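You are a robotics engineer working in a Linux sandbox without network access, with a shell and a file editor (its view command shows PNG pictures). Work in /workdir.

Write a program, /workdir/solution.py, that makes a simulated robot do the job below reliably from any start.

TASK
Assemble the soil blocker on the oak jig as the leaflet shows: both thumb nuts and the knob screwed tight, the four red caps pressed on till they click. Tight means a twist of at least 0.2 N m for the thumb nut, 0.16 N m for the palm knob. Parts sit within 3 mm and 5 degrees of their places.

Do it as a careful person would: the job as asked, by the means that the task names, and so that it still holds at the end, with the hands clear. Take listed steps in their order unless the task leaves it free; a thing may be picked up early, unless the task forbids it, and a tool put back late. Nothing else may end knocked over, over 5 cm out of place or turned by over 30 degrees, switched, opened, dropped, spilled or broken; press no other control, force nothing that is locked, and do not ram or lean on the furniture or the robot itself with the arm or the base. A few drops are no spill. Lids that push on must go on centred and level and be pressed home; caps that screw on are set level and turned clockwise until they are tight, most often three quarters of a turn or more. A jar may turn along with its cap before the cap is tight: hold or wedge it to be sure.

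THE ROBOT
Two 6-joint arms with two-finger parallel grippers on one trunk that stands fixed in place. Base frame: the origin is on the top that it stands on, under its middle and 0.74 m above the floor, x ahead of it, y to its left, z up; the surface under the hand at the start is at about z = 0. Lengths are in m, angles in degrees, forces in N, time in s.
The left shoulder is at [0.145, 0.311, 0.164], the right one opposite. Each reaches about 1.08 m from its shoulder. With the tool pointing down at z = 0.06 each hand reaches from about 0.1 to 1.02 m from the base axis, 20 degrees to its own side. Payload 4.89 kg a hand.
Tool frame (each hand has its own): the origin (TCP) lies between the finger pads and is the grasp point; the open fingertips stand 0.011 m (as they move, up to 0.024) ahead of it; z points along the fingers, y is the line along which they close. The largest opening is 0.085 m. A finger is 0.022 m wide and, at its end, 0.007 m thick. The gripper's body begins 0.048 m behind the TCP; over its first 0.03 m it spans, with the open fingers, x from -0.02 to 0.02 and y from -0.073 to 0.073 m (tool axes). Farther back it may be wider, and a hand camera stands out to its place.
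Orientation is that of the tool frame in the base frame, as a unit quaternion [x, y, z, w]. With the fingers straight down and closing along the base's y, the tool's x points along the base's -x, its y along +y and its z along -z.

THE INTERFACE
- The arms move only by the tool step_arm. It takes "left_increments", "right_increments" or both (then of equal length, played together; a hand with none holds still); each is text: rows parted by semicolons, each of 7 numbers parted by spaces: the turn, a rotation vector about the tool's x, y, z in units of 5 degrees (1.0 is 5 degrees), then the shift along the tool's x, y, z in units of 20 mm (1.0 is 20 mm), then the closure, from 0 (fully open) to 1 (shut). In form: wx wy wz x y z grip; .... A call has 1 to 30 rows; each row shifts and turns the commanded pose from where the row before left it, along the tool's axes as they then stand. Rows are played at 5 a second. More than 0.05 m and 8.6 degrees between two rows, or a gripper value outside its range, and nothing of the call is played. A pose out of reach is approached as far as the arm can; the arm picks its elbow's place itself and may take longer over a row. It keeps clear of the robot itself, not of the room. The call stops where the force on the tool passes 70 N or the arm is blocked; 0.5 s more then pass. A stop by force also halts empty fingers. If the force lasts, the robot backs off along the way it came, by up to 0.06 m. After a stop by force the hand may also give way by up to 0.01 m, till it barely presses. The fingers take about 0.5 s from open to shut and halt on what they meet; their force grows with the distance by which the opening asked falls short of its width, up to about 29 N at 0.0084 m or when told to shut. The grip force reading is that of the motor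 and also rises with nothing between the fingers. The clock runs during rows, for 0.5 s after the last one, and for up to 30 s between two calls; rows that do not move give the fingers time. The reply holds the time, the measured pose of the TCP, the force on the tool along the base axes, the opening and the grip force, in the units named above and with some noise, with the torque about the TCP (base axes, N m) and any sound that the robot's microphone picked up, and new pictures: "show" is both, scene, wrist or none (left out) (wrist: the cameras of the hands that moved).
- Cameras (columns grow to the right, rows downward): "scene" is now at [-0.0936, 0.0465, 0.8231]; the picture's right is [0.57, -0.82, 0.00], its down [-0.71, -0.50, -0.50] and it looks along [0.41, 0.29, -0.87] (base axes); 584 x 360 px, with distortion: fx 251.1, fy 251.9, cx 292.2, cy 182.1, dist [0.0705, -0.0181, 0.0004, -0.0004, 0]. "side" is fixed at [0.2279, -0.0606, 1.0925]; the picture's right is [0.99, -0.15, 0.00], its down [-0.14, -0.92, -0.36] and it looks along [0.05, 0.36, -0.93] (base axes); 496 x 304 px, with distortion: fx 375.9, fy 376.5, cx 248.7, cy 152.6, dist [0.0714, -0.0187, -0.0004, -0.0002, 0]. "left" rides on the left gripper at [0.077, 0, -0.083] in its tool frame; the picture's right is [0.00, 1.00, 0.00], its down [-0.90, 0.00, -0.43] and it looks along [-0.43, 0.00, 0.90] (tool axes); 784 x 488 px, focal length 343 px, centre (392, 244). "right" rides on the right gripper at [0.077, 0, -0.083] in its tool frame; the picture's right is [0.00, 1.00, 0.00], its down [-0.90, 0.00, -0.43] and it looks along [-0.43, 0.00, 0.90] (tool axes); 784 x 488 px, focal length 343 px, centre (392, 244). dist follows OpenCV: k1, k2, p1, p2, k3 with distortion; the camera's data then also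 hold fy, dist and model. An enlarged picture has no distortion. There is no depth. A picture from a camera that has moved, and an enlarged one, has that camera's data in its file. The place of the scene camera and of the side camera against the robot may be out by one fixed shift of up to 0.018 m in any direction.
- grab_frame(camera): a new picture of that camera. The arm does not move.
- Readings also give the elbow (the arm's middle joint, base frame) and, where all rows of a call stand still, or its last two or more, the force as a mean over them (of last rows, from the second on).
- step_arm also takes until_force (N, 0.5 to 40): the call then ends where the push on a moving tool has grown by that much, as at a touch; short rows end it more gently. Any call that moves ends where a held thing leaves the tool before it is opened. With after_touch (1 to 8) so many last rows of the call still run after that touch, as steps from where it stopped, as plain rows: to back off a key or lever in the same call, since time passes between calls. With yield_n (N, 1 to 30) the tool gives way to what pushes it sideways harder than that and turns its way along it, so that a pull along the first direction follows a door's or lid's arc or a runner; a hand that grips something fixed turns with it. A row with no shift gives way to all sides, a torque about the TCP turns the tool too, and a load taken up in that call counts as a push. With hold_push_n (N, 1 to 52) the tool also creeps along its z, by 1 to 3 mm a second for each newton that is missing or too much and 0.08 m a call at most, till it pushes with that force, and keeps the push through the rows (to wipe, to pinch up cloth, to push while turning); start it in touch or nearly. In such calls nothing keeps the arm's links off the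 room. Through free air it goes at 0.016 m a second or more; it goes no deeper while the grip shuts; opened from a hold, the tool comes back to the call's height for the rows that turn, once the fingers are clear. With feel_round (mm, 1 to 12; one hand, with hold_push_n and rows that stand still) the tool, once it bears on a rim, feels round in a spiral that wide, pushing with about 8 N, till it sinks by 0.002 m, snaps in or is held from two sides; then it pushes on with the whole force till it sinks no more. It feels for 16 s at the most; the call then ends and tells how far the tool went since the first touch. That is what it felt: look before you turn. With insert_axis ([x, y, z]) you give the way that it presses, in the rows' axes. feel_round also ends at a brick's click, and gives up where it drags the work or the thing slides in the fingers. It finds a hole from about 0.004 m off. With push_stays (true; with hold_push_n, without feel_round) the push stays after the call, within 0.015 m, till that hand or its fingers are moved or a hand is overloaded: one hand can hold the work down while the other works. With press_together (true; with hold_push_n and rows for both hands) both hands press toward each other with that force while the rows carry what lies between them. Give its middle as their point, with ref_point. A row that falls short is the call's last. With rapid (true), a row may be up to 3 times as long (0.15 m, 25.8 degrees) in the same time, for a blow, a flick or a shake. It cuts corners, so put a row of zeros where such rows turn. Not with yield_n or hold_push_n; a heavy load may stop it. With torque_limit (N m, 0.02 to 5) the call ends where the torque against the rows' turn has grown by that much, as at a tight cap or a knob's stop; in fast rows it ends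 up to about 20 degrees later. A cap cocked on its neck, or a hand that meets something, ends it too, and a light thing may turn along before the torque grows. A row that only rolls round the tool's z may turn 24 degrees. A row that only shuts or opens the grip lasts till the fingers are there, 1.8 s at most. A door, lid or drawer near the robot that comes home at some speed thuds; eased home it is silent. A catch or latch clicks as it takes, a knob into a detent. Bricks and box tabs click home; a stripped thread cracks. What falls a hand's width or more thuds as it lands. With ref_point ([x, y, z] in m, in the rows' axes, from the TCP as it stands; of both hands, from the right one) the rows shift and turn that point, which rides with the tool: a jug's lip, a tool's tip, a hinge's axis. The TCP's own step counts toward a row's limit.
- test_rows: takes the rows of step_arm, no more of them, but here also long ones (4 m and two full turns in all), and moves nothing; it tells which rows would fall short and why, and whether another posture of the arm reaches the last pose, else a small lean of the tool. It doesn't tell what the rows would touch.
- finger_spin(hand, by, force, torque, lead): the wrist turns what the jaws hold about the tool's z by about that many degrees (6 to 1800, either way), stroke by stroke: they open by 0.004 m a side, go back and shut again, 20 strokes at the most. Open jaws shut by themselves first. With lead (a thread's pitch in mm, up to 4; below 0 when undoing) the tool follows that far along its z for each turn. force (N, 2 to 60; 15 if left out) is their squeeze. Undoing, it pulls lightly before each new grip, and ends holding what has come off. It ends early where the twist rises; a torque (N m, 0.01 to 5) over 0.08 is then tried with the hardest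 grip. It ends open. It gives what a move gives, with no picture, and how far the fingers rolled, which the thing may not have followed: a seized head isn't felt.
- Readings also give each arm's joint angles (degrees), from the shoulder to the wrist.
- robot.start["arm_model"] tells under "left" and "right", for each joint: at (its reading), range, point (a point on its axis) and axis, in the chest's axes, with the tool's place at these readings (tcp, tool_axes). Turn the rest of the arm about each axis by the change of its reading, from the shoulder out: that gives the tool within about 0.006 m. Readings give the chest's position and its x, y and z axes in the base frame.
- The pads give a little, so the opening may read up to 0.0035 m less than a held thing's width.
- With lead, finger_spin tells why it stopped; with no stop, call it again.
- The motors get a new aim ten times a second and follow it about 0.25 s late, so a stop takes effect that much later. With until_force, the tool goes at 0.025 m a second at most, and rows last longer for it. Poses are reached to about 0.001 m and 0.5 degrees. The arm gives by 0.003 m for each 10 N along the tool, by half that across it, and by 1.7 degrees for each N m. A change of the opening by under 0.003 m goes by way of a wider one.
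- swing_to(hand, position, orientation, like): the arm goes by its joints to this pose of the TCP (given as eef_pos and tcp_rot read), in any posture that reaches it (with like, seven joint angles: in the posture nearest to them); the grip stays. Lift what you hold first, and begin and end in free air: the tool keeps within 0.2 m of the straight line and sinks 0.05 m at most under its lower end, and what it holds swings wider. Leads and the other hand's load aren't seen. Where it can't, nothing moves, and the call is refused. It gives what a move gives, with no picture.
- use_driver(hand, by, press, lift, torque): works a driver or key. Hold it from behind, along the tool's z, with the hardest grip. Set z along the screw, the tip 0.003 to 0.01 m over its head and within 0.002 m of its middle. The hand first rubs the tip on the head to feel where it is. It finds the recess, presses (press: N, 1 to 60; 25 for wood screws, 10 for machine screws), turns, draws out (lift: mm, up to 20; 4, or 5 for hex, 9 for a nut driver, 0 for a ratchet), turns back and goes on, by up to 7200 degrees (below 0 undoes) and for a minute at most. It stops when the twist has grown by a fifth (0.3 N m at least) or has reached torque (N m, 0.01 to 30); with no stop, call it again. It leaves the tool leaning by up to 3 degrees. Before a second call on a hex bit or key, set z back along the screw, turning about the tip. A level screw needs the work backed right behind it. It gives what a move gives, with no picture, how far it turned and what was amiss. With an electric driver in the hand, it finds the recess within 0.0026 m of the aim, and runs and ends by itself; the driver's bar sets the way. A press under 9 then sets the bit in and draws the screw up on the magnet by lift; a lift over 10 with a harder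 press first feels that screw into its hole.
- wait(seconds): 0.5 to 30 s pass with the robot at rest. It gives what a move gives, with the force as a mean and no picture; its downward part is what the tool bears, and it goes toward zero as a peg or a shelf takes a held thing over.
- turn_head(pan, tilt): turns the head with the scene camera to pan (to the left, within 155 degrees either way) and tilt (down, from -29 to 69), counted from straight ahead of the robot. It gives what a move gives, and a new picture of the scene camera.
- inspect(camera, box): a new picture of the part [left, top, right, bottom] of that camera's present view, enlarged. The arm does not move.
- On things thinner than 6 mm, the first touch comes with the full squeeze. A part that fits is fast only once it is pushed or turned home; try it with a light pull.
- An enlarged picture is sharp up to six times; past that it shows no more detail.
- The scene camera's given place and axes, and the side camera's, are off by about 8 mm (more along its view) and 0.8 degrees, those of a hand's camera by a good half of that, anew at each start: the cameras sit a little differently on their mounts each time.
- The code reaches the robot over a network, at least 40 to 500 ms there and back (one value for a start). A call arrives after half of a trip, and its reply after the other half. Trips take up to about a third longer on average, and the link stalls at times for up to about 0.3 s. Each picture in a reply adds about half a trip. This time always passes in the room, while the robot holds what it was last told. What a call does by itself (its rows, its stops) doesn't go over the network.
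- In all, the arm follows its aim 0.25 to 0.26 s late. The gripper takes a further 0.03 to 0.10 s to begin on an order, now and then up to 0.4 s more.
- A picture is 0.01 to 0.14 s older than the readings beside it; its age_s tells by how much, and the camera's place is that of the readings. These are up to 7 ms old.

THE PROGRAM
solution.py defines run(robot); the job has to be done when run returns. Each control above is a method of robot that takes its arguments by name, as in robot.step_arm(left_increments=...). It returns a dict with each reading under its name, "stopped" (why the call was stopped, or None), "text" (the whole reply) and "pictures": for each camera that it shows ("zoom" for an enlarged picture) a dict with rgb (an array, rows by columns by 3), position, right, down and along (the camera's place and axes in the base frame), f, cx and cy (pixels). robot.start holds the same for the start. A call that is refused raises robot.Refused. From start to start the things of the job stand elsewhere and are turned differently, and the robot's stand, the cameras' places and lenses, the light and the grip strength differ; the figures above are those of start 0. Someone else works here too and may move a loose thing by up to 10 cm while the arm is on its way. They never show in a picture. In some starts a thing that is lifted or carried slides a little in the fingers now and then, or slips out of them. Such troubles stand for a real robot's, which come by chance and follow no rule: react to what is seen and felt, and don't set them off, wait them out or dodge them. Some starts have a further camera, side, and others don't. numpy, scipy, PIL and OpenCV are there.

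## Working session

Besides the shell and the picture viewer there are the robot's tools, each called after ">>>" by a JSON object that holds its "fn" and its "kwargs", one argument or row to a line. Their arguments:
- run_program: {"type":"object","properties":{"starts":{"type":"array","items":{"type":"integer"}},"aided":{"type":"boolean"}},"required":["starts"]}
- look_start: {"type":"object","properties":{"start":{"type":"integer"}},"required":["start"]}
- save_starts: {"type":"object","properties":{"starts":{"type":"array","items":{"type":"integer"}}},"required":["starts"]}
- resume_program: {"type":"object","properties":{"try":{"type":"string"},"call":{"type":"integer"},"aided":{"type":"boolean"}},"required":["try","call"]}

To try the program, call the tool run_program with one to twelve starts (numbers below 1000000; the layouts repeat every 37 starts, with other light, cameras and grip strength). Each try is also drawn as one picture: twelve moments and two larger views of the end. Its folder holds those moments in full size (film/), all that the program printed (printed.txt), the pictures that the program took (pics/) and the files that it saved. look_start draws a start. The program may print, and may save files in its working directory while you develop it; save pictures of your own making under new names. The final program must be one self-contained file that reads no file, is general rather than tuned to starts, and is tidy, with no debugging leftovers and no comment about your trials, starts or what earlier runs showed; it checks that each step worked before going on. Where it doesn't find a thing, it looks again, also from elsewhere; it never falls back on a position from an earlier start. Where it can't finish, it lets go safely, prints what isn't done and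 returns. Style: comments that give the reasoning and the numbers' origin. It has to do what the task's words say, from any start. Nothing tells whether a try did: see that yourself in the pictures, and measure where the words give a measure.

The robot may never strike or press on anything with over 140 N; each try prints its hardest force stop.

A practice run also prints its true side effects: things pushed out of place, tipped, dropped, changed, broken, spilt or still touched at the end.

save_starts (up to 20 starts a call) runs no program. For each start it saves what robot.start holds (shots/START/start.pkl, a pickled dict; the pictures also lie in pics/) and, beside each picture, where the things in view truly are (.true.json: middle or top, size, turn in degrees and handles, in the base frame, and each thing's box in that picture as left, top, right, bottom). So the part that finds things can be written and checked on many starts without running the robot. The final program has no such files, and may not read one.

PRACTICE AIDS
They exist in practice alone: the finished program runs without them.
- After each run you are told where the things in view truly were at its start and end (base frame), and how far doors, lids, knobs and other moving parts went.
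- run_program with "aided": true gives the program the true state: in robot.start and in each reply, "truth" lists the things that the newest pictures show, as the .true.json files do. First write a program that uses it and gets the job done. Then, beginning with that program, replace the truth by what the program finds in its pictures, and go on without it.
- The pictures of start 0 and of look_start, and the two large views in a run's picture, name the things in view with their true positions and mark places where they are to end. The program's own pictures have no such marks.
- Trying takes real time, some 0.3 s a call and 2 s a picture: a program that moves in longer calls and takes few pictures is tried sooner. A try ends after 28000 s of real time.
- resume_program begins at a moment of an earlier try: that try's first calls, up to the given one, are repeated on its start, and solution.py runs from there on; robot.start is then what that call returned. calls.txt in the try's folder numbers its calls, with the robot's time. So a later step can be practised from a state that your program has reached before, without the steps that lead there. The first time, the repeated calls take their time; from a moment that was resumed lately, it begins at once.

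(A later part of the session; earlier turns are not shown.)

>>> {"fn": "run_program", "kwargs": {
  "starts": [111,150,188,226,303,417]
}}

```text
start 111: the program ran to its end; ended at 1530 s after 917 calls; force stops 0; side effects: none; picture: runs/054_start111/film.png
truly, at the start (base frame, m): four-cell mould middle [0.494, 0.533, 0.053], turned -89.0 degrees; guide bar middle [0.354, 0.464, 0.019], turned -85.0 degrees; press bar middle [0.414, 0.468, 0.025], turned -85.0 degrees; ejector middle [0.529, 0.319, 0.077], turned -100.0 degrees; spring middle [0.328, 0.198, 0.041], turned 81.0 degrees; ejector middle [0.608, 0.305, 0.077], turned -100.0 degrees; spring middle [0.318, 0.135, 0.041], turned 81.0 degrees; ejector middle [0.515, 0.24, 0.077], turned -100.0 degrees; spring middle [0.384, 0.189, 0.041], turned 81.0 degrees; ejector middle [0.594, 0.226, 0.077], turned -100.0 degrees; spring middle [0.374, 0.126, 0.041], turned 81.0 degrees; push cap middle [0.215, 0.216, 0.016], turned 81.0 degrees; push cap middle [0.205, 0.152, 0.016], turned 81.0 degrees; push cap middle [0.271, 0.207, 0.016], turned 81.0 degrees; push cap middle [0.261, 0.143, 0.016], turned 81.0 degrees; thumb nut middle [0.159, 0.224, 0.015], turned 81.0 degrees
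truly, at the end (base frame, m): four-cell mould middle [0.263, 0.469, 0.073], turned -91.0 degrees; guide bar middle [0.264, 0.469, 0.11], turned -91.0 degrees; press bar middle [0.264, 0.47, 0.191], turned 90.0 degrees; ejector middle [0.264, 0.393, 0.129], turned -91.0 degrees; spring middle [0.262, 0.547, 0.147], turned 82.0 degrees; ejector middle [0.264, 0.547, 0.129], turned 180.0 degrees; spring middle [0.264, 0.445, 0.147], turned 81.0 degrees; ejector middle [0.264, 0.495, 0.129], turned -90.0 degrees; spring middle [0.264, 0.496, 0.147], turned 80.0 degrees; ejector middle [0.264, 0.444, 0.129], turned 180.0 degrees; spring middle [0.263, 0.394, 0.147], turned 61.0 degrees; push cap middle [0.264, 0.495, 0.199], turned 31.0 degrees; push cap middle [0.264, 0.444, 0.199], turned -9.0 degrees; push cap middle [0.264, 0.547, 0.199], turned 81.0 degrees; push cap middle [0.264, 0.393, 0.199], turned 140.0 degrees; thumb nut middle [0.262, 0.349, 0.122], turned 28.0 degrees
thumb nut 1: tight at 0.40 N m
thumb nut 2: tight at 0.34 N m
cap 1: clicked
cap 2: clicked
cap 3: clicked
cap 4: clicked
knob 1: tight at 0.26 N m

start 150: the program ran to its end; ended at 1468 s after 897 calls; force stops 0; side effects: none; picture: runs/054_start150/film.png
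truly, at the start (base frame, m): four-cell mould middle [0.515, 0.513, 0.053], turned -95.0 degrees; guide bar middle [0.37, 0.515, 0.019], turned -96.0 degrees; press bar middle [0.43, 0.508, 0.025], turned -96.0 degrees; ejector middle [0.492, 0.311, 0.077], turned -90.0 degrees; spring middle [0.334, 0.176, 0.041], turned 71.0 degrees; ejector middle [0.572, 0.31, 0.077], turned -90.0 degrees; spring middle [0.313, 0.116, 0.041], turned 71.0 degrees; ejector middle [0.491, 0.231, 0.077], turned -90.0 degrees; spring middle [0.387, 0.157, 0.041], turned 71.0 degrees; ejector middle [0.571, 0.23, 0.077], turned -90.0 degrees; spring middle [0.367, 0.097, 0.041], turned 71.0 degrees; push cap middle [0.226, 0.213, 0.016], turned 71.0 degrees; push cap middle [0.205, 0.153, 0.016], turned 71.0 degrees; push cap middle [0.28, 0.195, 0.016], turned 71.0 degrees; push cap middle [0.259, 0.134, 0.016], turned 71.0 degrees; thumb nut middle [0.172, 0.232, 0.015], turned 71.0 degrees
truly, at the end (base frame, m): four-cell mould middle [0.263, 0.471, 0.073], turned -91.0 degrees; guide bar middle [0.263, 0.471, 0.11], turned -91.0 degrees; press bar middle [0.263, 0.471, 0.191], turned 89.0 degrees; ejector middle [0.263, 0.548, 0.129], turned -91.0 degrees; spring middle [0.263, 0.445, 0.148], turned 70.0 degrees; ejector middle [0.263, 0.497, 0.129], turned 180.0 degrees; spring middle [0.264, 0.394, 0.148], turned 53.0 degrees; ejector middle [0.262, 0.445, 0.129], turned -91.0 degrees; spring middle [0.264, 0.497, 0.148], turned 71.0 degrees; ejector middle [0.263, 0.394, 0.129], turned -91.0 degrees; spring middle [0.262, 0.548, 0.147], turned 55.0 degrees; push cap middle [0.263, 0.394, 0.199], turned 69.0 degrees; push cap middle [0.263, 0.548, 0.199], turned 30.0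 degrees; push cap middle [0.263, 0.497, 0.199], turned 29.0 degrees; push cap middle [0.262, 0.445, 0.199], turned 51.0 degrees; thumb nut middle [0.265, 0.591, 0.122], turned 39.0 degrees
thumb nut 1: tight at 0.38 N m
thumb nut 2: tight at 0.32 N m
cap 1: clicked
cap 2: clicked
cap 3: clicked
cap 4: clicked
knob 1: tight at 0.29 N m

start 188: the program ran to its end; ended at 1658 s after 936 calls; force stops 0; side effects: none; picture: runs/054_start188/film.png
truly, at the start (base frame, m): four-cell mould middle [0.53, 0.526, 0.053], turned -106.0 degrees; guide bar middle [0.365, 0.478, 0.019], turned -88.0 degrees; press bar middle [0.425, 0.48, 0.025], turned -88.0 degrees; ejector middle [0.469, 0.312, 0.077], turned -94.0 degrees; spring middle [0.308, 0.233, 0.041], turned 100.0 degrees; ejector middle [0.549, 0.306, 0.077], turned -94.0 degrees; spring middle [0.319, 0.17, 0.041], turned 100.0 degrees; ejector middle [0.463, 0.232, 0.077], turned -94.0 degrees; spring middle [0.364, 0.242, 0.041], turned 100.0 degrees; ejector middle [0.543, 0.226, 0.077], turned -94.0 degrees; spring middle [0.375, 0.179, 0.041], turned 100.0 degrees; push cap middle [0.252, 0.223, 0.016], turned 100.0 degrees; push cap middle [0.263, 0.16, 0.016], turned 100.0 degrees; thumb nut middle [0.139, 0.204, 0.015], turned 100.0 degrees; thumb nut middle [0.15, 0.141, 0.015], turned 100.0 degrees; palm knob middle [0.253, 0.052, 0.023], turned 86.0 degrees
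truly, at the end (base frame, m): four-cell mould middle [0.263, 0.47, 0.073], turned -91.0 degrees; guide bar middle [0.263, 0.47, 0.11], turned -91.0 degrees; press bar middle [0.262, 0.47, 0.191], turned 90.0 degrees; ejector middle [0.263, 0.547, 0.129], turned -91.0 degrees; spring middle [0.262, 0.548, 0.147], turned 100.0 degrees; ejector middle [0.262, 0.445, 0.129], turned -90.0 degrees; spring middle [0.264, 0.393, 0.148], turned 88.0 degrees; ejector middle [0.262, 0.495, 0.129], turned -90.0 degrees; ejector middle [0.263, 0.393, 0.129], turned -91.0 degrees; push cap middle [0.262, 0.445, 0.199], turned 140.0 degrees; push cap middle [0.263, 0.547, 0.199], turned 100.0 degrees; push cap middle [0.262, 0.495, 0.199], turned 70.0 degrees; push cap middle [0.263, 0.393, 0.199], turned 99.0 degrees; thumb nut middle [0.265, 0.59, 0.122], turned 139.0 degrees; thumb nut middle [0.261, 0.35, 0.122], turned 5.0 degrees; palm knob middle [0.262, 0.47, 0.213], turned 93.0 degrees
thumb nut 1: tight at 0.35 N m
thumb nut 2: tight at 0.52 N m
cap 1: clicked
cap 2: clicked
cap 3: clicked
cap 4: clicked
knob 1: tight at 0.26 N m

start 226: the program ran to its end; ended at 2276 s after 1226 calls; force stops 0; side effects: none; picture: runs/054_start226/film.png
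truly, at the start (base frame, m): four-cell mould middle [0.55, 0.504, 0.053], turned -91.0 degrees; guide bar middle [0.393, 0.529, 0.019], turned -81.0 degrees; press bar middle [0.452, 0.539, 0.025], turned -81.0 degrees; ejector middle [0.477, 0.314, 0.077], turned -90.0 degrees; spring middle [0.28, 0.202, 0.041], turned 112.0 degrees; ejector middle [0.557, 0.315, 0.077], turned -90.0 degrees; spring middle [0.303, 0.143, 0.041], turned 112.0 degrees; ejector middle [0.478, 0.234, 0.077], turned -90.0 degrees; spring middle [0.333, 0.223, 0.041], turned 112.0 degrees; ejector middle [0.558, 0.235, 0.077], turned -90.0 degrees; spring middle [0.356, 0.164, 0.041], turned 112.0 degrees; push cap middle [0.174, 0.16, 0.016], turned 112.0 degrees; push cap middle [0.198, 0.101, 0.016], turned 112.0 degrees; push cap middle [0.227, 0.181, 0.016], turned 112.0 degrees; push cap middle [0.251, 0.122, 0.016], turned 112.0 degrees; thumb nut middle [0.121, 0.139, 0.015], turned 112.0 degrees
truly, at the end (base frame, m): four-cell mould middle [0.263, 0.469, 0.073], turned -91.0 degrees; guide bar middle [0.263, 0.47, 0.11], turned -91.0 degrees; press bar middle [0.263, 0.469, 0.191], turned -91.0 degrees; ejector middle [0.263, 0.547, 0.129], turned -91.0 degrees; spring middle [0.263, 0.496, 0.148], turned 57.0 degrees; ejector middle [0.263, 0.444, 0.129], turned -90.0 degrees; spring middle [0.262, 0.547, 0.147], turned 119.0 degrees; ejector middle [0.263, 0.496, 0.129], turned -90.0 degrees; spring middle [0.264, 0.393, 0.148], turned 91.0 degrees; ejector middle [0.263, 0.393, 0.129], turned -90.0 degrees; spring middle [0.263, 0.443, 0.147], turned 58.0 degrees; push cap middle [0.263, 0.444, 0.199], turned 143.0 degrees; push cap middle [0.263, 0.547, 0.199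], turned 111.0 degrees; push cap middle [0.263, 0.393, 0.199], turned 112.0 degrees; push cap middle [0.263, 0.496, 0.199], turned 72.0 degrees; thumb nut middle [0.265, 0.589, 0.122], turned 80.0 degrees
thumb nut 1: tight at 0.29 N m
thumb nut 2: tight at 0.28 N m
cap 1: clicked
cap 2: clicked
cap 3: clicked
cap 4: clicked
knob 1: tight at 0.27 N m

start 303: the program ran to its end; ended at 1574 s after 911 calls; force stops 0; side effects: none; picture: runs/054_start303/film.png
truly, at the start (base frame, m): four-cell mould middle [0.536, 0.516, 0.053], turned -106.0 degrees; guide bar middle [0.363, 0.47, 0.019], turned -90.0 degrees; press bar middle [0.423, 0.47, 0.025], turned -90.0 degrees; ejector middle [0.469, 0.312, 0.077], turned -93.0 degrees; spring middle [0.294, 0.198, 0.041], turned 80.0 degrees; ejector middle [0.549, 0.308, 0.077], turned -93.0 degrees; spring middle [0.283, 0.135, 0.041], turned 80.0 degrees; ejector middle [0.464, 0.233, 0.077], turned -93.0 degrees; spring middle [0.35, 0.188, 0.041], turned 80.0 degrees; ejector middle [0.544, 0.228, 0.077], turned -93.0 degrees; spring middle [0.339, 0.125, 0.041], turned 80.0 degrees; push cap middle [0.181, 0.218, 0.016], turned 80.0 degrees; push cap middle [0.17, 0.155, 0.016], turned 80.0 degrees; push cap middle [0.238, 0.208, 0.016], turned 80.0 degrees; push cap middle [0.226, 0.145, 0.016], turned 80.0 degrees; thumb nut middle [0.125, 0.228, 0.015], turned 80.0 degrees
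truly, at the end (base frame, m): four-cell mould middle [0.263, 0.469, 0.073], turned -91.0 degrees; guide bar middle [0.263, 0.47, 0.11], turned -90.0 degrees; press bar middle [0.263, 0.47, 0.191], turned -91.0 degrees; ejector middle [0.263, 0.496, 0.129], turned -91.0 degrees; spring middle [0.262, 0.547, 0.147], turned 88.0 degrees; ejector middle [0.263, 0.547, 0.129], turned -91.0 degrees; spring middle [0.263, 0.495, 0.147], turned 31.0 degrees; ejector middle [0.263, 0.445, 0.129], turned -91.0 degrees; spring middle [0.263, 0.444, 0.147], turned 79.0 degrees; ejector middle [0.263, 0.393, 0.129], turned -91.0 degrees; spring middle [0.264, 0.393, 0.147], turned 67.0 degrees; push cap middle [0.263, 0.445, 0.199], turned 70.0 degrees; push cap middle [0.263, 0.496, 0.199], turned 37.0 degrees; push cap middle [0.263, 0.547, 0.199], turned 80.0 degrees; push cap middle [0.263, 0.393, 0.199], turned 80.0 degrees; thumb nut middle [0.265, 0.589, 0.122], turned 62.0 degrees
thumb nut 1: tight at 0.35 N m
thumb nut 2: tight at 0.35 N m
cap 1: clicked
cap 2: clicked
cap 3: clicked
cap 4: clicked
knob 1: tight at 0.30 N m

start 417: the program ran to its end; ended at 1545 s after 960 calls; force stops 0; side effects: none; picture: runs/054_start417/film.png
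truly, at the start (base frame, m): four-cell mould middle [0.546, 0.498, 0.053], turned -97.0 degrees; guide bar middle [0.373, 0.51, 0.019], turned -101.0 degrees; press bar middle [0.432, 0.498, 0.025], turned -101.0 degrees; ejector middle [0.465, 0.304, 0.077], turned -88.0 degrees; spring middle [0.309, 0.195, 0.041], turned 68.0 degrees; ejector middle [0.545, 0.307, 0.077], turned -88.0 degrees; spring middle [0.284, 0.135, 0.041], turned 68.0 degrees; ejector middle [0.469, 0.224, 0.077], turned -88.0 degrees; spring middle [0.362, 0.173, 0.041], turned 68.0 degrees; ejector middle [0.549, 0.227, 0.077], turned -88.0 degrees; spring middle [0.337, 0.114, 0.041], turned 68.0 degrees; push cap middle [0.204, 0.238, 0.016], turned 68.0 degrees; push cap middle [0.179, 0.179, 0.016], turned 68.0 degrees; push cap middle [0.256, 0.216, 0.016], turned 68.0 degrees; push cap middle [0.232, 0.157, 0.016], turned 68.0 degrees; thumb nut middle [0.151, 0.26, 0.015], turned 68.0 degrees
truly, at the end (base frame, m): four-cell mould middle [0.263, 0.47, 0.073], turned -91.0 degrees; guide bar middle [0.263, 0.47, 0.11], turned -91.0 degrees; press bar middle [0.263, 0.469, 0.191], turned 89.0 degrees; ejector middle [0.263, 0.547, 0.129], turned -91.0 degrees; spring middle [0.264, 0.497, 0.147], turned 69.0 degrees; ejector middle [0.265, 0.496, 0.129], turned -91.0 degrees; spring middle [0.264, 0.547, 0.148], turned 87.0 degrees; ejector middle [0.263, 0.445, 0.129], turned -91.0 degrees; spring middle [0.264, 0.444, 0.148], turned 67.0 degrees; ejector middle [0.263, 0.394, 0.129], turned -91.0 degrees; spring middle [0.264, 0.394, 0.148], turned 55.0 degrees; push cap middle [0.263, 0.394, 0.199], turned 67.0 degrees; push cap middle [0.265, 0.496, 0.199], turned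 46.0 degrees; push cap middle [0.263, 0.445, 0.199], turned -12.0 degrees; push cap middle [0.263, 0.547, 0.199], turned 167.0 degrees; thumb nut middle [0.261, 0.35, 0.122], turned 41.0 degrees
thumb nut 1: tight at 0.33 N m
thumb nut 2: tight at 0.37 N m
cap 1: clicked
cap 2: clicked
cap 3: clicked
cap 4: clicked
knob 1: tight at 0.28 N m
```

```bash
cd /workdir && for d in runs/053_start* runs/054_start*; do echo "== $d: $(ls $d/pics | wc -l) files, $(wc -l < $d/calls.txt) calls"; cat $d/printed.txt | grep -v -e 'tight at' -e 'clicked' | head; done; ls runs/054_start226; head -30 runs/054_start226/calls.txt | cut -c1-200; ls runs/054_start226/pics | tail -10
```

```text
== runs/053_start32: 212 files, 909 calls
== runs/053_start33: 212 files, 862 calls
== runs/053_start34: 228 files, 957 calls
== runs/053_start35: 232 files, 954 calls
thumb nut 2: it slipped from the fingers
== runs/053_start36: 212 files, 905 calls
== runs/054_start111: 212 files, 917 calls
== runs/054_start150: 226 files, 897 calls
== runs/054_start188: 228 files, 936 calls
== runs/054_start226: 212 files, 1226 calls
== runs/054_start303: 212 files, 911 calls
== runs/054_start417: 228 files, 960 calls
calls.txt
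film
film.png
pics
printed.txt
solution.py
1 2.1 s step_arm
2 4.4 s step_arm
3 4.8 s grab_frame
4 7.5 s step_arm
5 7.8 s grab_frame
6 11.9 s step_arm
7 12.2 s grab_frame
8 16.5 s step_arm
9 16.9 s grab_frame
10 20.9 s step_arm
11 21.3 s grab_frame
12 25.6 s step_arm
13 26.0 s grab_frame
14 29.3 s step_arm
15 29.7 s grab_frame
16 32.5 s step_arm
17 32.9 s grab_frame
18 36.2 s step_arm
19 36.5 s grab_frame
20 39.6 s step_arm
21 40.0 s grab_frame
22 70.5 s test_rows
23 70.9 s test_rows
24 71.3 s test_rows
25 71.7 s test_rows
26 72.3 s test_rows
27 72.7 s test_rows
28 74.0 s step_arm
29 74.5 s test_rows
30 79.0 s step_arm
993_zoom.json
993_zoom.png
994_zoom.json
994_zoom.png
995_zoom.json
995_zoom.png
996_zoom.json
996_zoom.png
997_zoom.json
997_zoom.png
```

View /workdir/runs/054_start226/film.png

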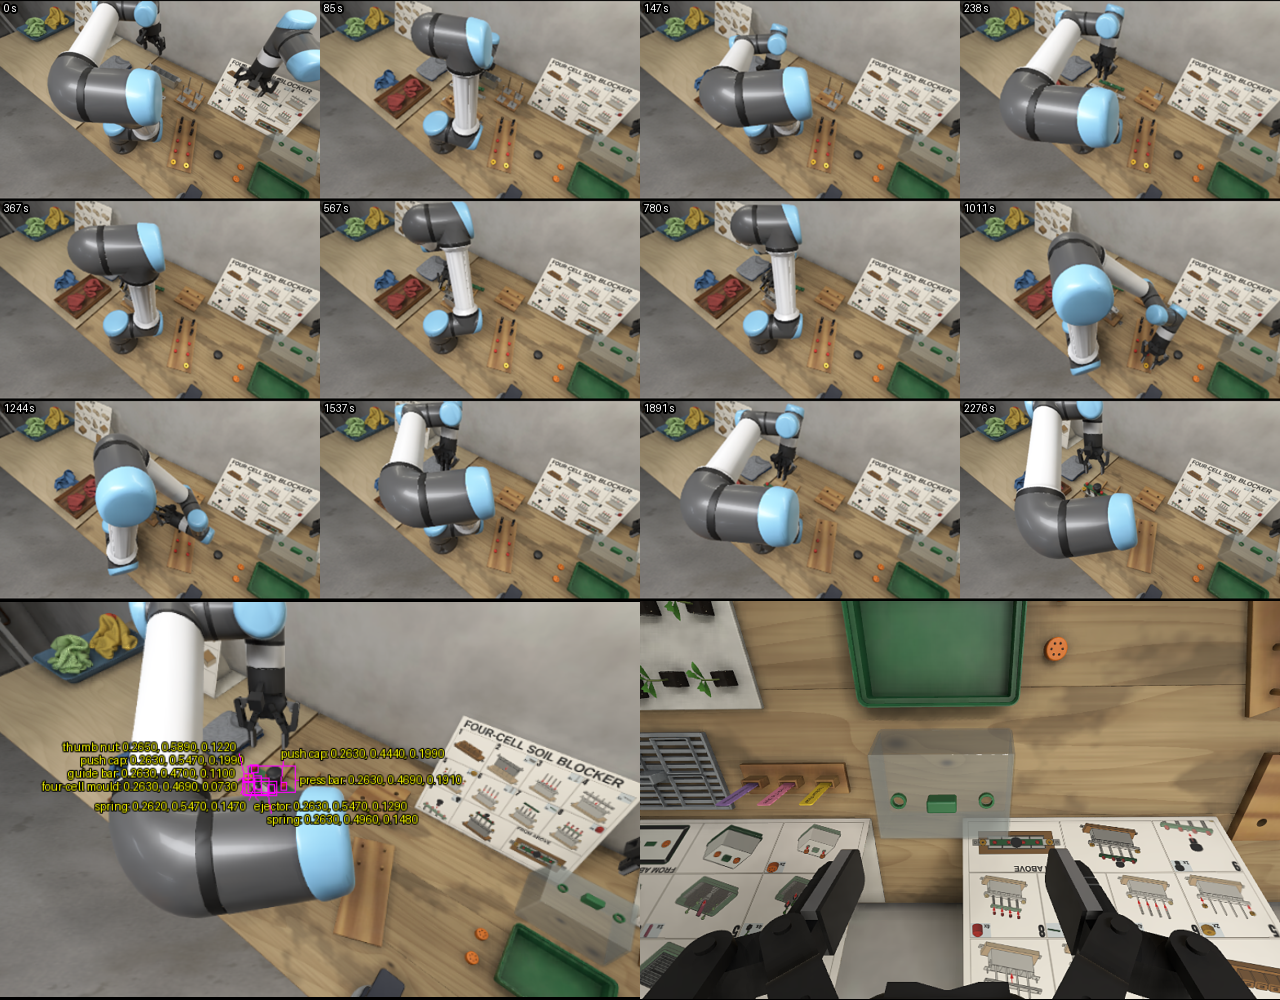

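```bash
cd /workdir && awk '{print $4}' runs/054_start226/calls.txt | sort | uniq -c; awk '{print $4}' runs/054_start303/calls.txt | sort | uniq -c; awk '$2>330 && $2<1250 {if ($4!=p) {if (p) print s, t, p, n; s=$1; t=$2; n=0; p=$4}; n++} END{print s,t,p,n}' runs/054_start226/calls.txt | head -150
```

```text
     17 grab_frame
     85 inspect
    921 step_arm
    203 test_rows
     17 grab_frame
     85 inspect
    593 step_arm
    216 test_rows
179 331.3 step_arm 1
180 332.0 test_rows 1
181 338.9 step_arm 2
183 340.4 inspect 1
184 342.4 step_arm 5
189 350.0 inspect 1
190 350.6 test_rows 2
192 358.5 step_arm 2
194 361.2 inspect 1
195 363.2 step_arm 5
200 370.8 test_rows 2
202 375.4 step_arm 1
203 375.8 inspect 1
204 376.6 test_rows 6
210 380.0 step_arm 1
211 380.6 test_rows 1
212 385.2 step_arm 316
528 989.9 test_rows 2
530 995.3 step_arm 1
531 995.7 inspect 1
532 996.5 test_rows 2
534 998.2 step_arm 1
535 998.8 test_rows 1
536 1005.7 step_arm 2
538 1007.3 inspect 1
539 1009.4 step_arm 5
544 1016.9 inspect 1
545 1017.5 test_rows 2
547 1024.7 step_arm 1
548 1025.0 inspect 1
549 1027.1 step_arm 7
556 1037.6 test_rows 2
558 1042.1 step_arm 1
559 1042.5 inspect 1
560 1043.5 test_rows 6
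566 1047.3 step_arm 1
567 1047.8 test_rows 1
568 1052.9 step_arm 57
```

```bash
cd /workdir && grep -n "^def \|^class \|    def " solution.py
```

```text
35:def spin(angle):
40:def down(yaw, lean=0.0):
49:def angles(axes):
55:def turn_between(a, b):
60:def wrap(angle, period):
65:def unit(v):
69:class Pose:
72:    def __init__(self, p, R=None):
76:    def __matmul__(self, other):
79:    def inv(self):
82:    def at(self, *point):
85:    def carry(self, points):
89:    def shifted(self, by):
92:    def at_height(self, z):
95:    def turned(self, centre, turn):
100:    def yaw(self):
104:    def tilt(self):
108:def heading(tool):
115:def attitude(tool):
122:def between(a, b, t):
128:def line(start, goal, step, turn=7.0):
148:def block(length, width, low, high, x=0.0, y=0.0):
154:def turned(*profile, x=0.0):
160:def edge(a, b, face, other_face, outward, kind, spacing):
167:def hole(corners, face=UP):
174:def bore(radius, z, x=0.0, face=UP):
178:def ridge(a, b):
184:class Solid:
187:    def __init__(self, corners):
191:    def edges(self, spacing):
201:    def skin(self, spacing):
211:    def gap(self, points):
215:    def cut(self, points, ways, margin=0.0):
223:    def hides(self, points, eye):
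229:class Shape:
239:    def __init__(self, name, level, period, pieces, marks=(), bulk=(), tint=None, spacing=3.0):
250:    def edges_from(self, eye):
296:class Thing:
299:    def __init__(self, shape, pose):
304:    def middle(self):
308:    def corners(self):
312:    def skin(self):
315:    def gap(self, points):
319:    def hides(self, points, eye):
330:def fingertip(opening):
336:def fingers(opening):
362:def mount_pose(mount):
366:class View:
369:    def __init__(self, picture, opening, mount, bias):
383:    def correct(self, mount, bias):
389:    def depth(self, points):
392:    def project(self, points):
396:    def ray(self, pixels):
400:    def inside(self, pixels, margin=4):
405:    def shows(self, points):
413:    def covered(self, things=()):
428:    def on_fingers(self, pixels):
433:    def sample(self, pixels, level=0):
440:def calibrate_mount(views):
463:    def rays(mount, which, local):
468:    def meet(mount):
495:def match_edges(shape, pose, view, reach, among):
542:def fit(shape, pose, views, slack, reach=0.004, frame=None, among=()):
579:def best_fit(fits):
584:def fit_along(shape, pose, views, slack, reach=0.004, among=()):
594:def colours_agree(shape, pose, views):
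596:    def colours(view, points):
622:def directions(vectors, shape):
629:def level_off(edges):
634:def edge_map(shape, views, area, height, cell):
656:def scan(shape, lie, views, area, keep):
691:class Streaks:
694:    def __init__(self, views):
704:    def merit(self, middles, ways, length, radius, blur):
719:    def rods(self, lump):
721:        def merit(middles, ways, blur):
742:    def ejectors(self, lump):
757:class Backdrop:
760:    def __init__(self, views, things):
772:    def plain_under(self, points):
776:    def not_wood(self, view):
780:    def to_picture(self, view, level):
786:    def layer(self, mask, view, level):
790:    def evidence(self, view, things):
795:    def lumps(self, views, things):
812:    def fill(self, lump, shape, lies, views, things):
849:class Dropped(Exception):
853:class Setback(Exception):
857:class Hand:
860:    def __init__(self, robot):
870:    def read(self, reply):
879:    def rows(self, path):
892:    def play(self, path, still=0, **options):
907:    def command_left(self, poses):
916:    def can_follow(self, poses):
922:    def reaches(self, goal):
931:    def move(self, goal, step=0.035):
934:    def follow(self, poses):
947:    def settle(self, goal, within, tip=(0, 0, 0), length=0.0):
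968:    def feel(self, way, force, step=0.003):
974:    def lower_to(self, height, force, step=0.003):
978:    def open_to(self, width):
982:    def shut(self):
985:    def look(self):
989:    def look_at(self, points):
1006:class Part:
1060:def lying(shape, tilt, floor=0.0):
1066:def twins(shape, pose, step=15, reversible=False):
1077:def poses_about(point, part):
1090:def clashes(thing, other):
1098:def recognise(part, guesses, views, among):
1102:    def refined(guess, slack, reach, method=fit):
1130:def wrist_joints(tool, spare=0.0):
1153:class Room:
1156:    def __init__(self, things, floor=-np.inf):
1160:    def lift(self, tool, opening, margin, floor, load=None):
1182:    def squeeze(self, tool, opening, floor, spare):
1189:    def routes(self, stops, opening, floor, load):
1211:def grip_pose(spot, axes, width, sink):
1224:class Grip:
1232:def alike(a, b):
1238:def cheapest(options, extra, possible):
1255:def awkwardness(axes, most_lean=62):
1264:def choose_seat(part, held, seats, things, reaches, spare=1):
1273:def grips(part, thing, floor, firm):
1300:def choose_grip(part, thing, seats, things, reaches, failed=(), firm=True):
1308:    def trouble(grip):
1324:def vantage(point, distance, yaw, lean):
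1345:class Stuck(Exception):
1349:class Job:
1350:    def __init__(self, robot):
1361:    def things(self, but=None):
1365:    def obstacles(self, but=None):
1370:    def travel(self, goal, by=()):
1384:    def carry_to(self, goal):
1391:    def stand_to_look(self, pose):
1400:    def looks_at(self, point, distance, count, take):
1410:    def survey(self):
1439:    def place_stands(self):
1454:    def spot(self, shape, lies, views, area, count, level):
1459:        def free(thing):
1470:    def missing(self, part):
1473:    def take_stock(self, views, area):
1475:        def gone(thing):
1487:    def examine(self, part, thing, lump=None, earlier=()):
1511:    def find(self, part, views, area):
1533:    def search(self, part):
1553:    def goals(self, part, thing, seat):
1565:    def take(self, part, seat):
1587:    def close_in(self, part, thing, grip):
1608:    def lose(self, part, thing):
1612:    def pick(self, part, thing, grip):
1642:    def still_held(self, part, grip):
1652:        def refit(slide, swing):
1671:    def spare_seats(self, part, tilt, but=None):
1690:    def set_down(self, part, seats):
1705:    def put_by(self, part, thing):
1712:    def leave(self, part):
1717:    def insert(self, part, grip, seat):
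1738:    def thread_on(self, part, aim, gates, resting):
1753:    def measure(self, shape, pose, slack, but=None):
1765:    def remeasure(self, thing):
1772:    def rod(self, k):
1780:    def seat(self, part, k):
1797:    def fit_part(self, part, k):
1808:    def press_home(self, cap):
1824:    def strokes(self, part, thing):
1830:        def tool(yaw, lean):
1848:    def tighten(self, part, thing):
1856:        def tool(yaw):
1860:        def arc(end, step, closure):
1865:        def twist():
1868:        def recentre():
1909:    def step(self, part, k):
1930:    def attempt(self, part, k):
1948:    def assemble(self):
1957:    def stand_clear(self):
1967:def run(robot):
```

```bash
cd /workdir && sed -n 1,33p solution.py; sed -n 1000,1058p solution.py; sed -n 1715,1976p solution.py
```

```text
"""Assemble the four-cell soil blocker on its jig, in the leaflet's order.

The left hand does all the work, and its camera all the seeing.

- Pictures from ten poses calibrate the camera's mount and show the jig and the
  parts, which are found by fitting models of their edges.
- Each part is looked at again from just above, gripped, checked in the fingers
  and lowered by touch onto its seat, which is measured on what it goes onto.
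  A last look has to show it there.
- Nuts and knob are screwed down stroke by stroke till the wrist measures the
  twist that is asked for. Caps are pushed till they are heard to click.
- A part that has been moved or has slipped is searched for and taken as it
  lies, by way of a free place on the bench if it has to be turned over.

Lengths are in metres and in the base frame, where nothing else is said.
"""
import functools
import itertools
from dataclasses import dataclass

import cv2
import numpy as np
from scipy import ndimage
from scipy.optimize import least_squares
from scipy.spatial import ConvexHull
from scipy.spatial.distance import cdist
from scipy.spatial.transform import Rotation as Rot


# ---------------------------------------------------------------- geometry
UP = np.array([0.0, 0.0, 1.0])
ARM_BASE = np.array([0.06, 0.42, 0.164])  # where the left arm's first two axes meet

        picture = self.robot.inspect(camera="left", box=box)["pictures"]["zoom"]
        return View(picture, self.width, self.mount, self.bias)


# ------------------------------------------------------------------- parts
@dataclass(eq=False)
class Part:
    """How a kind of part is handled. Heights are of its foot over the bench, in m."""
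    shape: Shape
    count: int
    rest: float               # on its stand
    gates: tuple              # where it meets the tips or the rim that it has to pass
    seat: float               # in the finished blocker
    width: float              # between the pads
    opening: float            # of the fingers, to go round it
    release: float            # of the fingers, to leave it among the rods
    spots: tuple              # where the pads may hold it, best first
    sink: float               # how far the pads reach below that spot
    lean: float               # of the tool against its axis, by choice
    play: float               # how true the hand is set for it: half of what its seat allows
    push: float = 4.0         # the most that it is pushed with on the way down (N)
    lies: tuple = (0,)        # tilts at which it can rest (degrees); it is laid down at one of the first two
    reversible: bool = False  # the same upside down
    thread: float = 0.0       # how far it screws down from where it first rests
    pitch: float = 0.0
    turning: float = 0.0      # the tool's lean while it screws it down
    tight: float = 0.0        # the twist that the task asks for (N m)


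RIM, STUD_TIP, ROD_TOP = 0.095, 0.125, 0.1995
# In the leaflet's order. A lean of 25 degrees has the camera looking straight
# down; 45 keeps the hand clear of the rod next to a nut. The guide bar is held
# off its middle so that the camera passes beyond the last rod. The mould and the
# nuts are steered in by chamfers, which takes a firmer push than the others need.
PARTS = [
    Part(MOULD, 1, rest=0.0, gates=(0.066,), seat=0.020, width=0.054, opening=0.085, release=0.075,
         spots=((0, 0, 0.064),), sink=0.011, lean=10, play=0.001, push=9),
    Part(EJECTOR, 4, rest=0.006, gates=(RIM - 0.010,), seat=0.058, width=0.008, opening=0.036,
         release=0.026, spots=tuple((0, 0, z * MM) for z in range(123, 26, -12)), sink=0.014, lean=25,
         play=0.0007, lies=(23, 98.7, 0)),
    Part(GUIDE_BAR, 1, rest=0.014, gates=(ROD_TOP, STUD_TIP), seat=0.105, width=0.024, opening=0.034,
         release=0.032, spots=((-PITCH * MM, 0, 0.005),), sink=0.0045, lean=0, play=0.0009,
         reversible=True),
    Part(NUT, 2, rest=0.008, gates=(STUD_TIP,), seat=0.115, width=0.025, opening=0.04, release=0.033,
         spots=((0, 0, 0.007), (0, 0, 0.013)), sink=0.005, lean=45, play=0.0004, push=10,
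         lies=(0, 90, 180), thread=0.006, pitch=0.001, turning=80, tight=0.2),
    Part(SPRING, 4, rest=0.008, gates=(ROD_TOP,), seat=0.115, width=0.0143, opening=0.03, release=0.026,
         spots=((0, 0, 0.05), (0, 0, 0.033)), sink=0.014, lean=25, play=0.0006, lies=(0, 90),
         reversible=True),
    Part(PRESS_BAR, 1, rest=0.014, gates=(ROD_TOP,), seat=0.180, width=0.024, opening=0.034, release=0.034,
         spots=((0, 0, 0.005),), sink=0.0045, lean=10, play=0.0008),
    Part(CAP, 4, rest=0.008, gates=(ROD_TOP,), seat=0.191, width=0.0157, opening=0.03, release=0.023,
         spots=((0, 0, 0.007), (0, 0, 0.013)), sink=0.0045, lean=25, play=0.0004, lies=(0, 90, 138, 180)),
    Part(KNOB, 1, rest=0.0, gates=(0.202,), seat=0.190, width=0.0415, opening=0.06, release=0.052,
         spots=((0, 0, 0.036),), sink=0.009, lean=25, play=0.0004, lies=(0, 71, 90, 180),
         thread=0.0077, pitch=0.00125, turning=25, tight=0.16),
]
PART = {part.shape: part for part in PARTS}

        hand.move(hand.aim.shifted(0.03 * UP), step=0.012)

    def insert(self, part, grip, seat):
        """Carry the held part to its seat and lower it till it rests there."""
        hand = self.hand
        resting = seat.p[2] + part.thread
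        gates = [gate + 0.004 for gate in part.gates]
        twin, _ = choose_seat(part, hand.load.pose, [seat], self.things(), hand.reaches)
        if twin is None:
            raise Setback("the hand cannot bring it to its seat")
        self.carry_to(twin.at_height(gates[0] + SAG) @ hand.load.pose.inv())
        for nudge in NUDGES:
            if not self.still_held(part, grip):
                raise Setback("it has slid in the fingers")
            held = hand.load.pose
            try:
                if self.thread_on(part, twin.shifted(np.r_[nudge, 0] * MM), gates, resting):
                    return Thing(part.shape, (hand.pose @ held).at_height(resting))
            except Dropped:  # from here it may well fall onto its seat, which is checked next
                return Thing(part.shape, twin.at_height(resting))
            hand.move(hand.aim.shifted((gates[0] + 0.006 - hand.pose.at(*held.p)[2]) * UP), step=0.01)
        raise Setback("it does not go onto its seat")

    def thread_on(self, part, aim, gates, resting):
        """Lower the held part past the gates. False if it is caught on the way."""
        hand, held = self.hand, self.hand.load.pose
        length = part.shape.size / 2 if part.shape.period == 180 else 0.0
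        for gate, below in zip(gates, gates[1:] + [resting - 0.006]):
            hand.settle(aim.at_height(gate) @ held.inv(), part.play, held.p, length)
            if hand.lower_to((aim.at_height(below) @ held.inv()).p[2], force=part.push,
                             step=0.0015 if part.thread else 0.003):
                # What is caught at a gate stops at least 4 mm too high.
                return (hand.pose.at(*held.p)[2] < min(resting + 0.004, (resting + gates[-1] - 0.004) / 2)
                        or part.shape is CAP and hand.clicked)
        return part.shape is CAP and hand.clicked

    # ---- the assembly

    def measure(self, shape, pose, slack, but=None):
        """The pose of something on the jig, seen from above it; None if it is not there."""
        thing = Thing(shape, pose)
        over = vantage(self.jig.pose.at(0, 0, 0.12), 0.26, *SIDES[0])
        for stand in [over] + [vantage(thing.middle, 0.2 + shape.size / 3, *side) for side in SIDES[:3]]:
            if np.linalg.norm(stand.p - self.hand.aim.p) < 0.001 or self.stand_to_look(stand):
                among = [] if shape is ROD else self.things(but)
                found, quality = fit(shape, pose, [self.hand.look_at(thing.corners)], slack, among=among)
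                if quality > SEEN:
                    return found
        return None

    def remeasure(self, thing):
        """Follow a fitted part's play on the jig. False if it cannot be seen there."""
        level = Pose(thing.pose.p, spin(thing.pose.yaw))
        pose = self.measure(thing.shape, level, (2, 2, 0.3, 0, 0, 2), but=thing)
        thing.pose = pose.at_height(level.p[2]) if pose else level
        return pose is not None

    def rod(self, k):
        """Where the tip of the k-th rod is; the rods have 1 to 2 mm of play."""
        ejector = self.fitted[PART[EJECTOR]][k]
        pose = self.measure(ROD, ejector.pose, (2, 2, 0.3, 0, 0, 0))
        if pose:
            ejector.pose = Pose([*pose.p[:2], ejector.pose.p[2]], ejector.pose.R)
        return ejector.pose.p

    def seat(self, part, k):
        """Where the k-th part of this kind belongs, measured on what it goes onto."""
        shape, height = part.shape, part.seat
        if shape is MOULD:
            return self.jig.pose.at_height(height)
        if shape in (SPRING, CAP):
            return Pose(self.rod(k)).at_height(height)
        if shape is PRESS_BAR:
            tips = np.array([self.rod(i) for i in range(4)])
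            along = CELLS @ tips
            return Pose(tips.mean(0), spin(np.arctan2(along[1], along[0]))).at_height(height)
        base = self.fitted[PART[PRESS_BAR if shape is KNOB else MOULD]][0]
        self.remeasure(base)
        frame = Pose(base.pose.p, spin(self.jig.pose.yaw + wrap(base.pose.yaw - self.jig.pose.yaw, np.pi)))
        along = {EJECTOR: CELLS, NUT: (STUD, -STUD)}.get(shape, (0,))[k] * MM
        return Pose(frame.at(along, 0, 0), frame.R).at_height(height)

    def fit_part(self, part, k):
        """Bring the k-th part of this kind onto its seat and let go of it."""
        hand = self.hand
        seat = self.seat(part, k)
        grip = self.take(part, seat)
        hand.clicked = False
        self.fitted[part].append(self.insert(part, grip, seat))
        if part.shape is CAP and hand.load and not hand.clicked:
            hand.feel(-0.008 * UP, force=12, step=0.001)  # the fingers hold it up to 17 N
        self.leave(part)

    def press_home(self, cap):
        """Press on a cap with the shut fingertips till it clicks or is all the way down."""
        hand = self.hand
        hand.shut()
        top = cap.pose.at(0, 0, 0.015)
        for lean, yaw in itertools.product((0, 15, 30), (-90, 0)):
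            tool = grip_pose(top, down(yaw, lean), 0, 0)
            if wrist_joints(tool) is not None and hand.reaches(tool):
                break
        self.travel(tool.shifted(0.02 * UP))
        hand.lower_to(tool.p[2] - 0.008, force=25, step=0.002)
        home = hand.clicked or hand.pose.p[2] < tool.p[2] + 0.0015
        hand.move(hand.aim.shifted(0.03 * UP), step=0.012)
        if not home:
            raise Setback("it does not click")

    def strokes(self, part, thing):
        """The lean, and the first and last yaw, of the widest turning stroke
        that the rods leave room for."""
        room = Room(self.things(but=thing))
        point = thing.pose.at_height(part.seat).at(*part.spots[0])

        def tool(yaw, lean):
            return grip_pose(point, down(yaw, lean), part.width, part.sink)

        for margin, lean in itertools.product((0.002, 0.001), (part.turning, part.turning + 10)):
            yaws = np.arange(-90, 61, 3)
            free = [wrist_joints(tool(yaw, lean), spare=0.5) is not None
                    and room.lift(tool(yaw, lean), part.release, margin, 0) <= 0 for yaw in yaws]
            labels, count = ndimage.label(free)
            arc = max((list(yaws[labels == k + 1]) for k in range(count)), key=len, default=[])
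            for end in (0, -1):
                while arc and not self.hand.reaches(tool(arc[end], lean)):
                    del arc[end]
            # The nut has eight flats, and only they give the pads enough hold:
            # a stroke of over 45 degrees always meets a pair.
            if arc and arc[-1] - arc[0] > 47:
                return lean, arc[-1], arc[0]
        raise Setback("there is no room to turn it")

    def tighten(self, part, thing):
        """Screw the part down stroke by stroke, till the wrist feels that it is tight.
        Returns the largest twist that it took."""
        hand = self.hand
        lean, first, last = self.strokes(part, thing)
        centre = thing.pose.p.copy()
        ajar = 1 - part.release / FULL_OPEN

        def tool(yaw):
            point = centre + part.spots[0] - part.pitch * (first - yaw) / 360 * UP
            return grip_pose(point, down(yaw, lean), part.width, part.sink)

        def arc(end, step, closure):
            start = angles(hand.aim.R)[0]
            yaws = np.linspace(start, end, int(np.ceil(abs(end - start) / step)) + 1)[1:]
            return [(tool(yaw), closure) for yaw in yaws]

        def twist():
            return hand.moment[2] + np.cross(hand.pose.p - centre, hand.force)[2]

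        def recentre():
            # The stud's push on the pads shows where the true axis is: the arm gives 0.15 mm a newton.
            normal = hand.pose.R[:, 1]
            centre[:2] += 0.00007 * (hand.force @ normal) * normal[:2]

        hand.open_to(part.release)
        middle = tool((first + last) / 2)
        self.travel(middle.shifted((part.sink + 0.02) * UP))
        if hand.lower_to(middle.p[2], force=5):
            hand.move(hand.aim.shifted(0.03 * UP), step=0.012)
            raise Setback("the fingers did not get round it")
        peaks, tight = [0.0], False
        while not tight and len(peaks) < (part.thread / part.pitch + 4) * 360 / (first - last) + 8:
            hand.play([(hand.aim, ajar)] + arc(first, 8, ajar))
            hand.shut()
            if abs(hand.width - part.width) > 0.004:
                break
            recentre()
            running = peaks[-1] < 0.6 * part.tight
            if running and hand.play(arc(last, 7, 1.0), still=2, torque_limit=0.8 * part.tight):
                twists = [twist()]
            else:  # once it rises the twist is read at rest, every 3 degrees
                twists = [0.0]
                for row in arc(last, 3, 1.0):
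                    hand.play([row], still=2)
                    twists.append(twist())
                    if twists[-1] > 1.5 * part.tight:
                        break
            peaks.append(max(twists))
            # A reading errs by 0.02 N m. Where the pads slip at little over what
            # is asked, it takes more strokes to be sure of having passed it.
            tight = any(sum(peak > share * part.tight for peak in peaks) >= count
                        for count, share in ((2, 1.35), (4, 1.2), (8, 1.1)))
            recentre()
            centre[2] = max(part.seat, centre[2] - part.pitch * (first - angles(hand.aim.R)[0]) / 360)
        self.leave(part)
        thing.pose = Pose(centre, thing.pose.R)
        if not tight:
            raise Setback("it does not get tight")
        return max(peaks)

    def step(self, part, k):
        """One part, from its stand to fast on the blocker."""
        hand, fitted = self.hand, self.fitted[part]
        if len(fitted) == k:
            self.fit_part(part, k)
        thing = fitted[k]
        if part.shape is EJECTOR:
            there = self.measure(ROD, thing.pose, (2, 2, 0.3, 0, 0, 0))
        else:
            there = self.remeasure(thing)
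        if not there:
            self.last_seen = fitted.pop().middle
            raise Setback("it is not on its seat")
        if part.thread:
            twist = self.tighten(part, thing)
            print(f"{part.shape.name} {k + 1}: tight at {twist:.2f} N m")
        if part.shape is CAP:
            if not hand.clicked:
                self.press_home(thing)
            print(f"cap {k + 1}: {'clicked' if hand.clicked else 'pressed all the way down'}")

    def attempt(self, part, k):
        """One try at a step; after a setback the hand is left empty and clear."""
        hand = self.hand
        try:
            try:
                self.step(part, k)
                return True
            except (Setback, self.robot.Refused) as setback:
                print(f"{part.shape.name} {k + 1}: {setback}")
                if hand.load:
                    self.set_down(part, self.spare_seats(part, part.lies[0]))
        except Dropped:
            print(f"{part.shape.name} {k + 1}: it slipped from the fingers")
            if len(self.fitted[part]) == k:
                self.last_seen = hand.pose.p
            self.leave(part)
        return False

    def assemble(self):
        self.survey()
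        for part in PARTS:
            for k in range(self.done[part], part.count):
                self.failed = []
                if not any(self.attempt(part, k) for _ in range(12)):
                    raise Stuck(f"twelve tries at {part.shape.name} {k + 1} have failed")
                self.done[part] += 1

    def stand_clear(self):
        """Lower whatever is still held till it rests on something, let go and rise."""
        hand = self.hand
        if hand.load:
            load, hand.load = hand.load, None
            hand.feel((-0.005 - hand.pose.carry(load.corners)[:, 2].min()) * UP, force=3)
        hand.open_to(min(hand.width + 0.01, FULL_OPEN))
        hand.play([(pose, hand.closure) for pose in line(hand.aim, hand.aim.at_height(0.34), step=0.015)])


def run(robot):
    job = Job(robot)
    try:
        job.assemble()
    except Exception as reason:  # whatever it is, the hand has to let go and the rest be told
        print(f"stopped: {reason!r}")
    for part in PARTS:
        if job.done[part] < part.count:
            print(f"not done: {part.count - job.done[part]} x {part.shape.name}")
    job.stand_clear()
```

```bash
cd /workdir && sed -n 205,260p runs/054_start226/calls.txt | tr '\n' ';'; echo; ls runs/054_start226/pics | sort -n | awk -F_ '$1>170 && $1<660' | grep png | tr '\n' ' '; for d in runs/053_start* runs/054_start*; do echo -n "$d: "; awk '{if ($4!=p) {if (p=="step_arm" && n>20) printf "%d ", n; n=0; p=$4}; n++} END{print ""}' $d/calls.txt; done
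```

```text
205 377.0 s test_rows;206 377.6 s test_rows;207 377.9 s test_rows;208 378.6 s test_rows;209 378.9 s test_rows;210 380.0 s step_arm;211 380.6 s test_rows;212 385.2 s step_arm;213 387.9 s step_arm;214 389.8 s step_arm;215 391.3 s step_arm;216 394.1 s step_arm;217 396.8 s step_arm;218 398.3 s step_arm;219 401.2 s step_arm;220 403.9 s step_arm;221 405.4 s step_arm;222 408.2 s step_arm;223 410.9 s step_arm;224 412.4 s step_arm;225 415.3 s step_arm;226 418.0 s step_arm;227 419.5 s step_arm;228 422.4 s step_arm;229 425.1 s step_arm;230 426.6 s step_arm;231 429.4 s step_arm;232 431.9 s step_arm;233 433.4 s step_arm;234 436.3 s step_arm;235 439.4 s step_arm;236 440.9 s step_arm;237 443.8 s step_arm;238 446.5 s step_arm;239 448.0 s step_arm;240 450.9 s step_arm;241 453.6 s step_arm;242 455.0 s step_arm;243 457.9 s step_arm;244 460.6 s step_arm;245 462.1 s step_arm;246 465.0 s step_arm;247 467.7 s step_arm;248 469.2 s step_arm;249 472.0 s step_arm;250 474.9 s step_arm;251 476.3 s step_arm;252 479.2 s step_arm;253 481.9 s step_arm;254 483.4 s step_arm;255 486.2 s step_arm;256 489.0 s step_arm;257 490.4 s step_arm;258 493.3 s step_arm;259 496.0 s step_arm;260 497.5 s step_arm;
175_zoom.png 177_zoom.png 183_zoom.png 189_left.png 193_left.png 204_zoom.png 205_zoom.png 213_zoom.png 220_zoom.png 225_zoom.png 235_zoom.png 581_zoom.png 588_zoom.png 595_zoom.png 599_zoom.png 610_zoom.png runs/053_start32: 150 89 
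runs/053_start33: 147 72 
runs/053_start34: 159 84 
runs/053_start35: 157 79 
runs/053_start36: 166 72 
runs/054_start111: 171 93 
runs/054_start150: 137 67 
runs/054_start188: 161 68 
runs/054_start226: 316 213 
runs/054_start303: 172 73 
runs/054_start417: 158 73 
```

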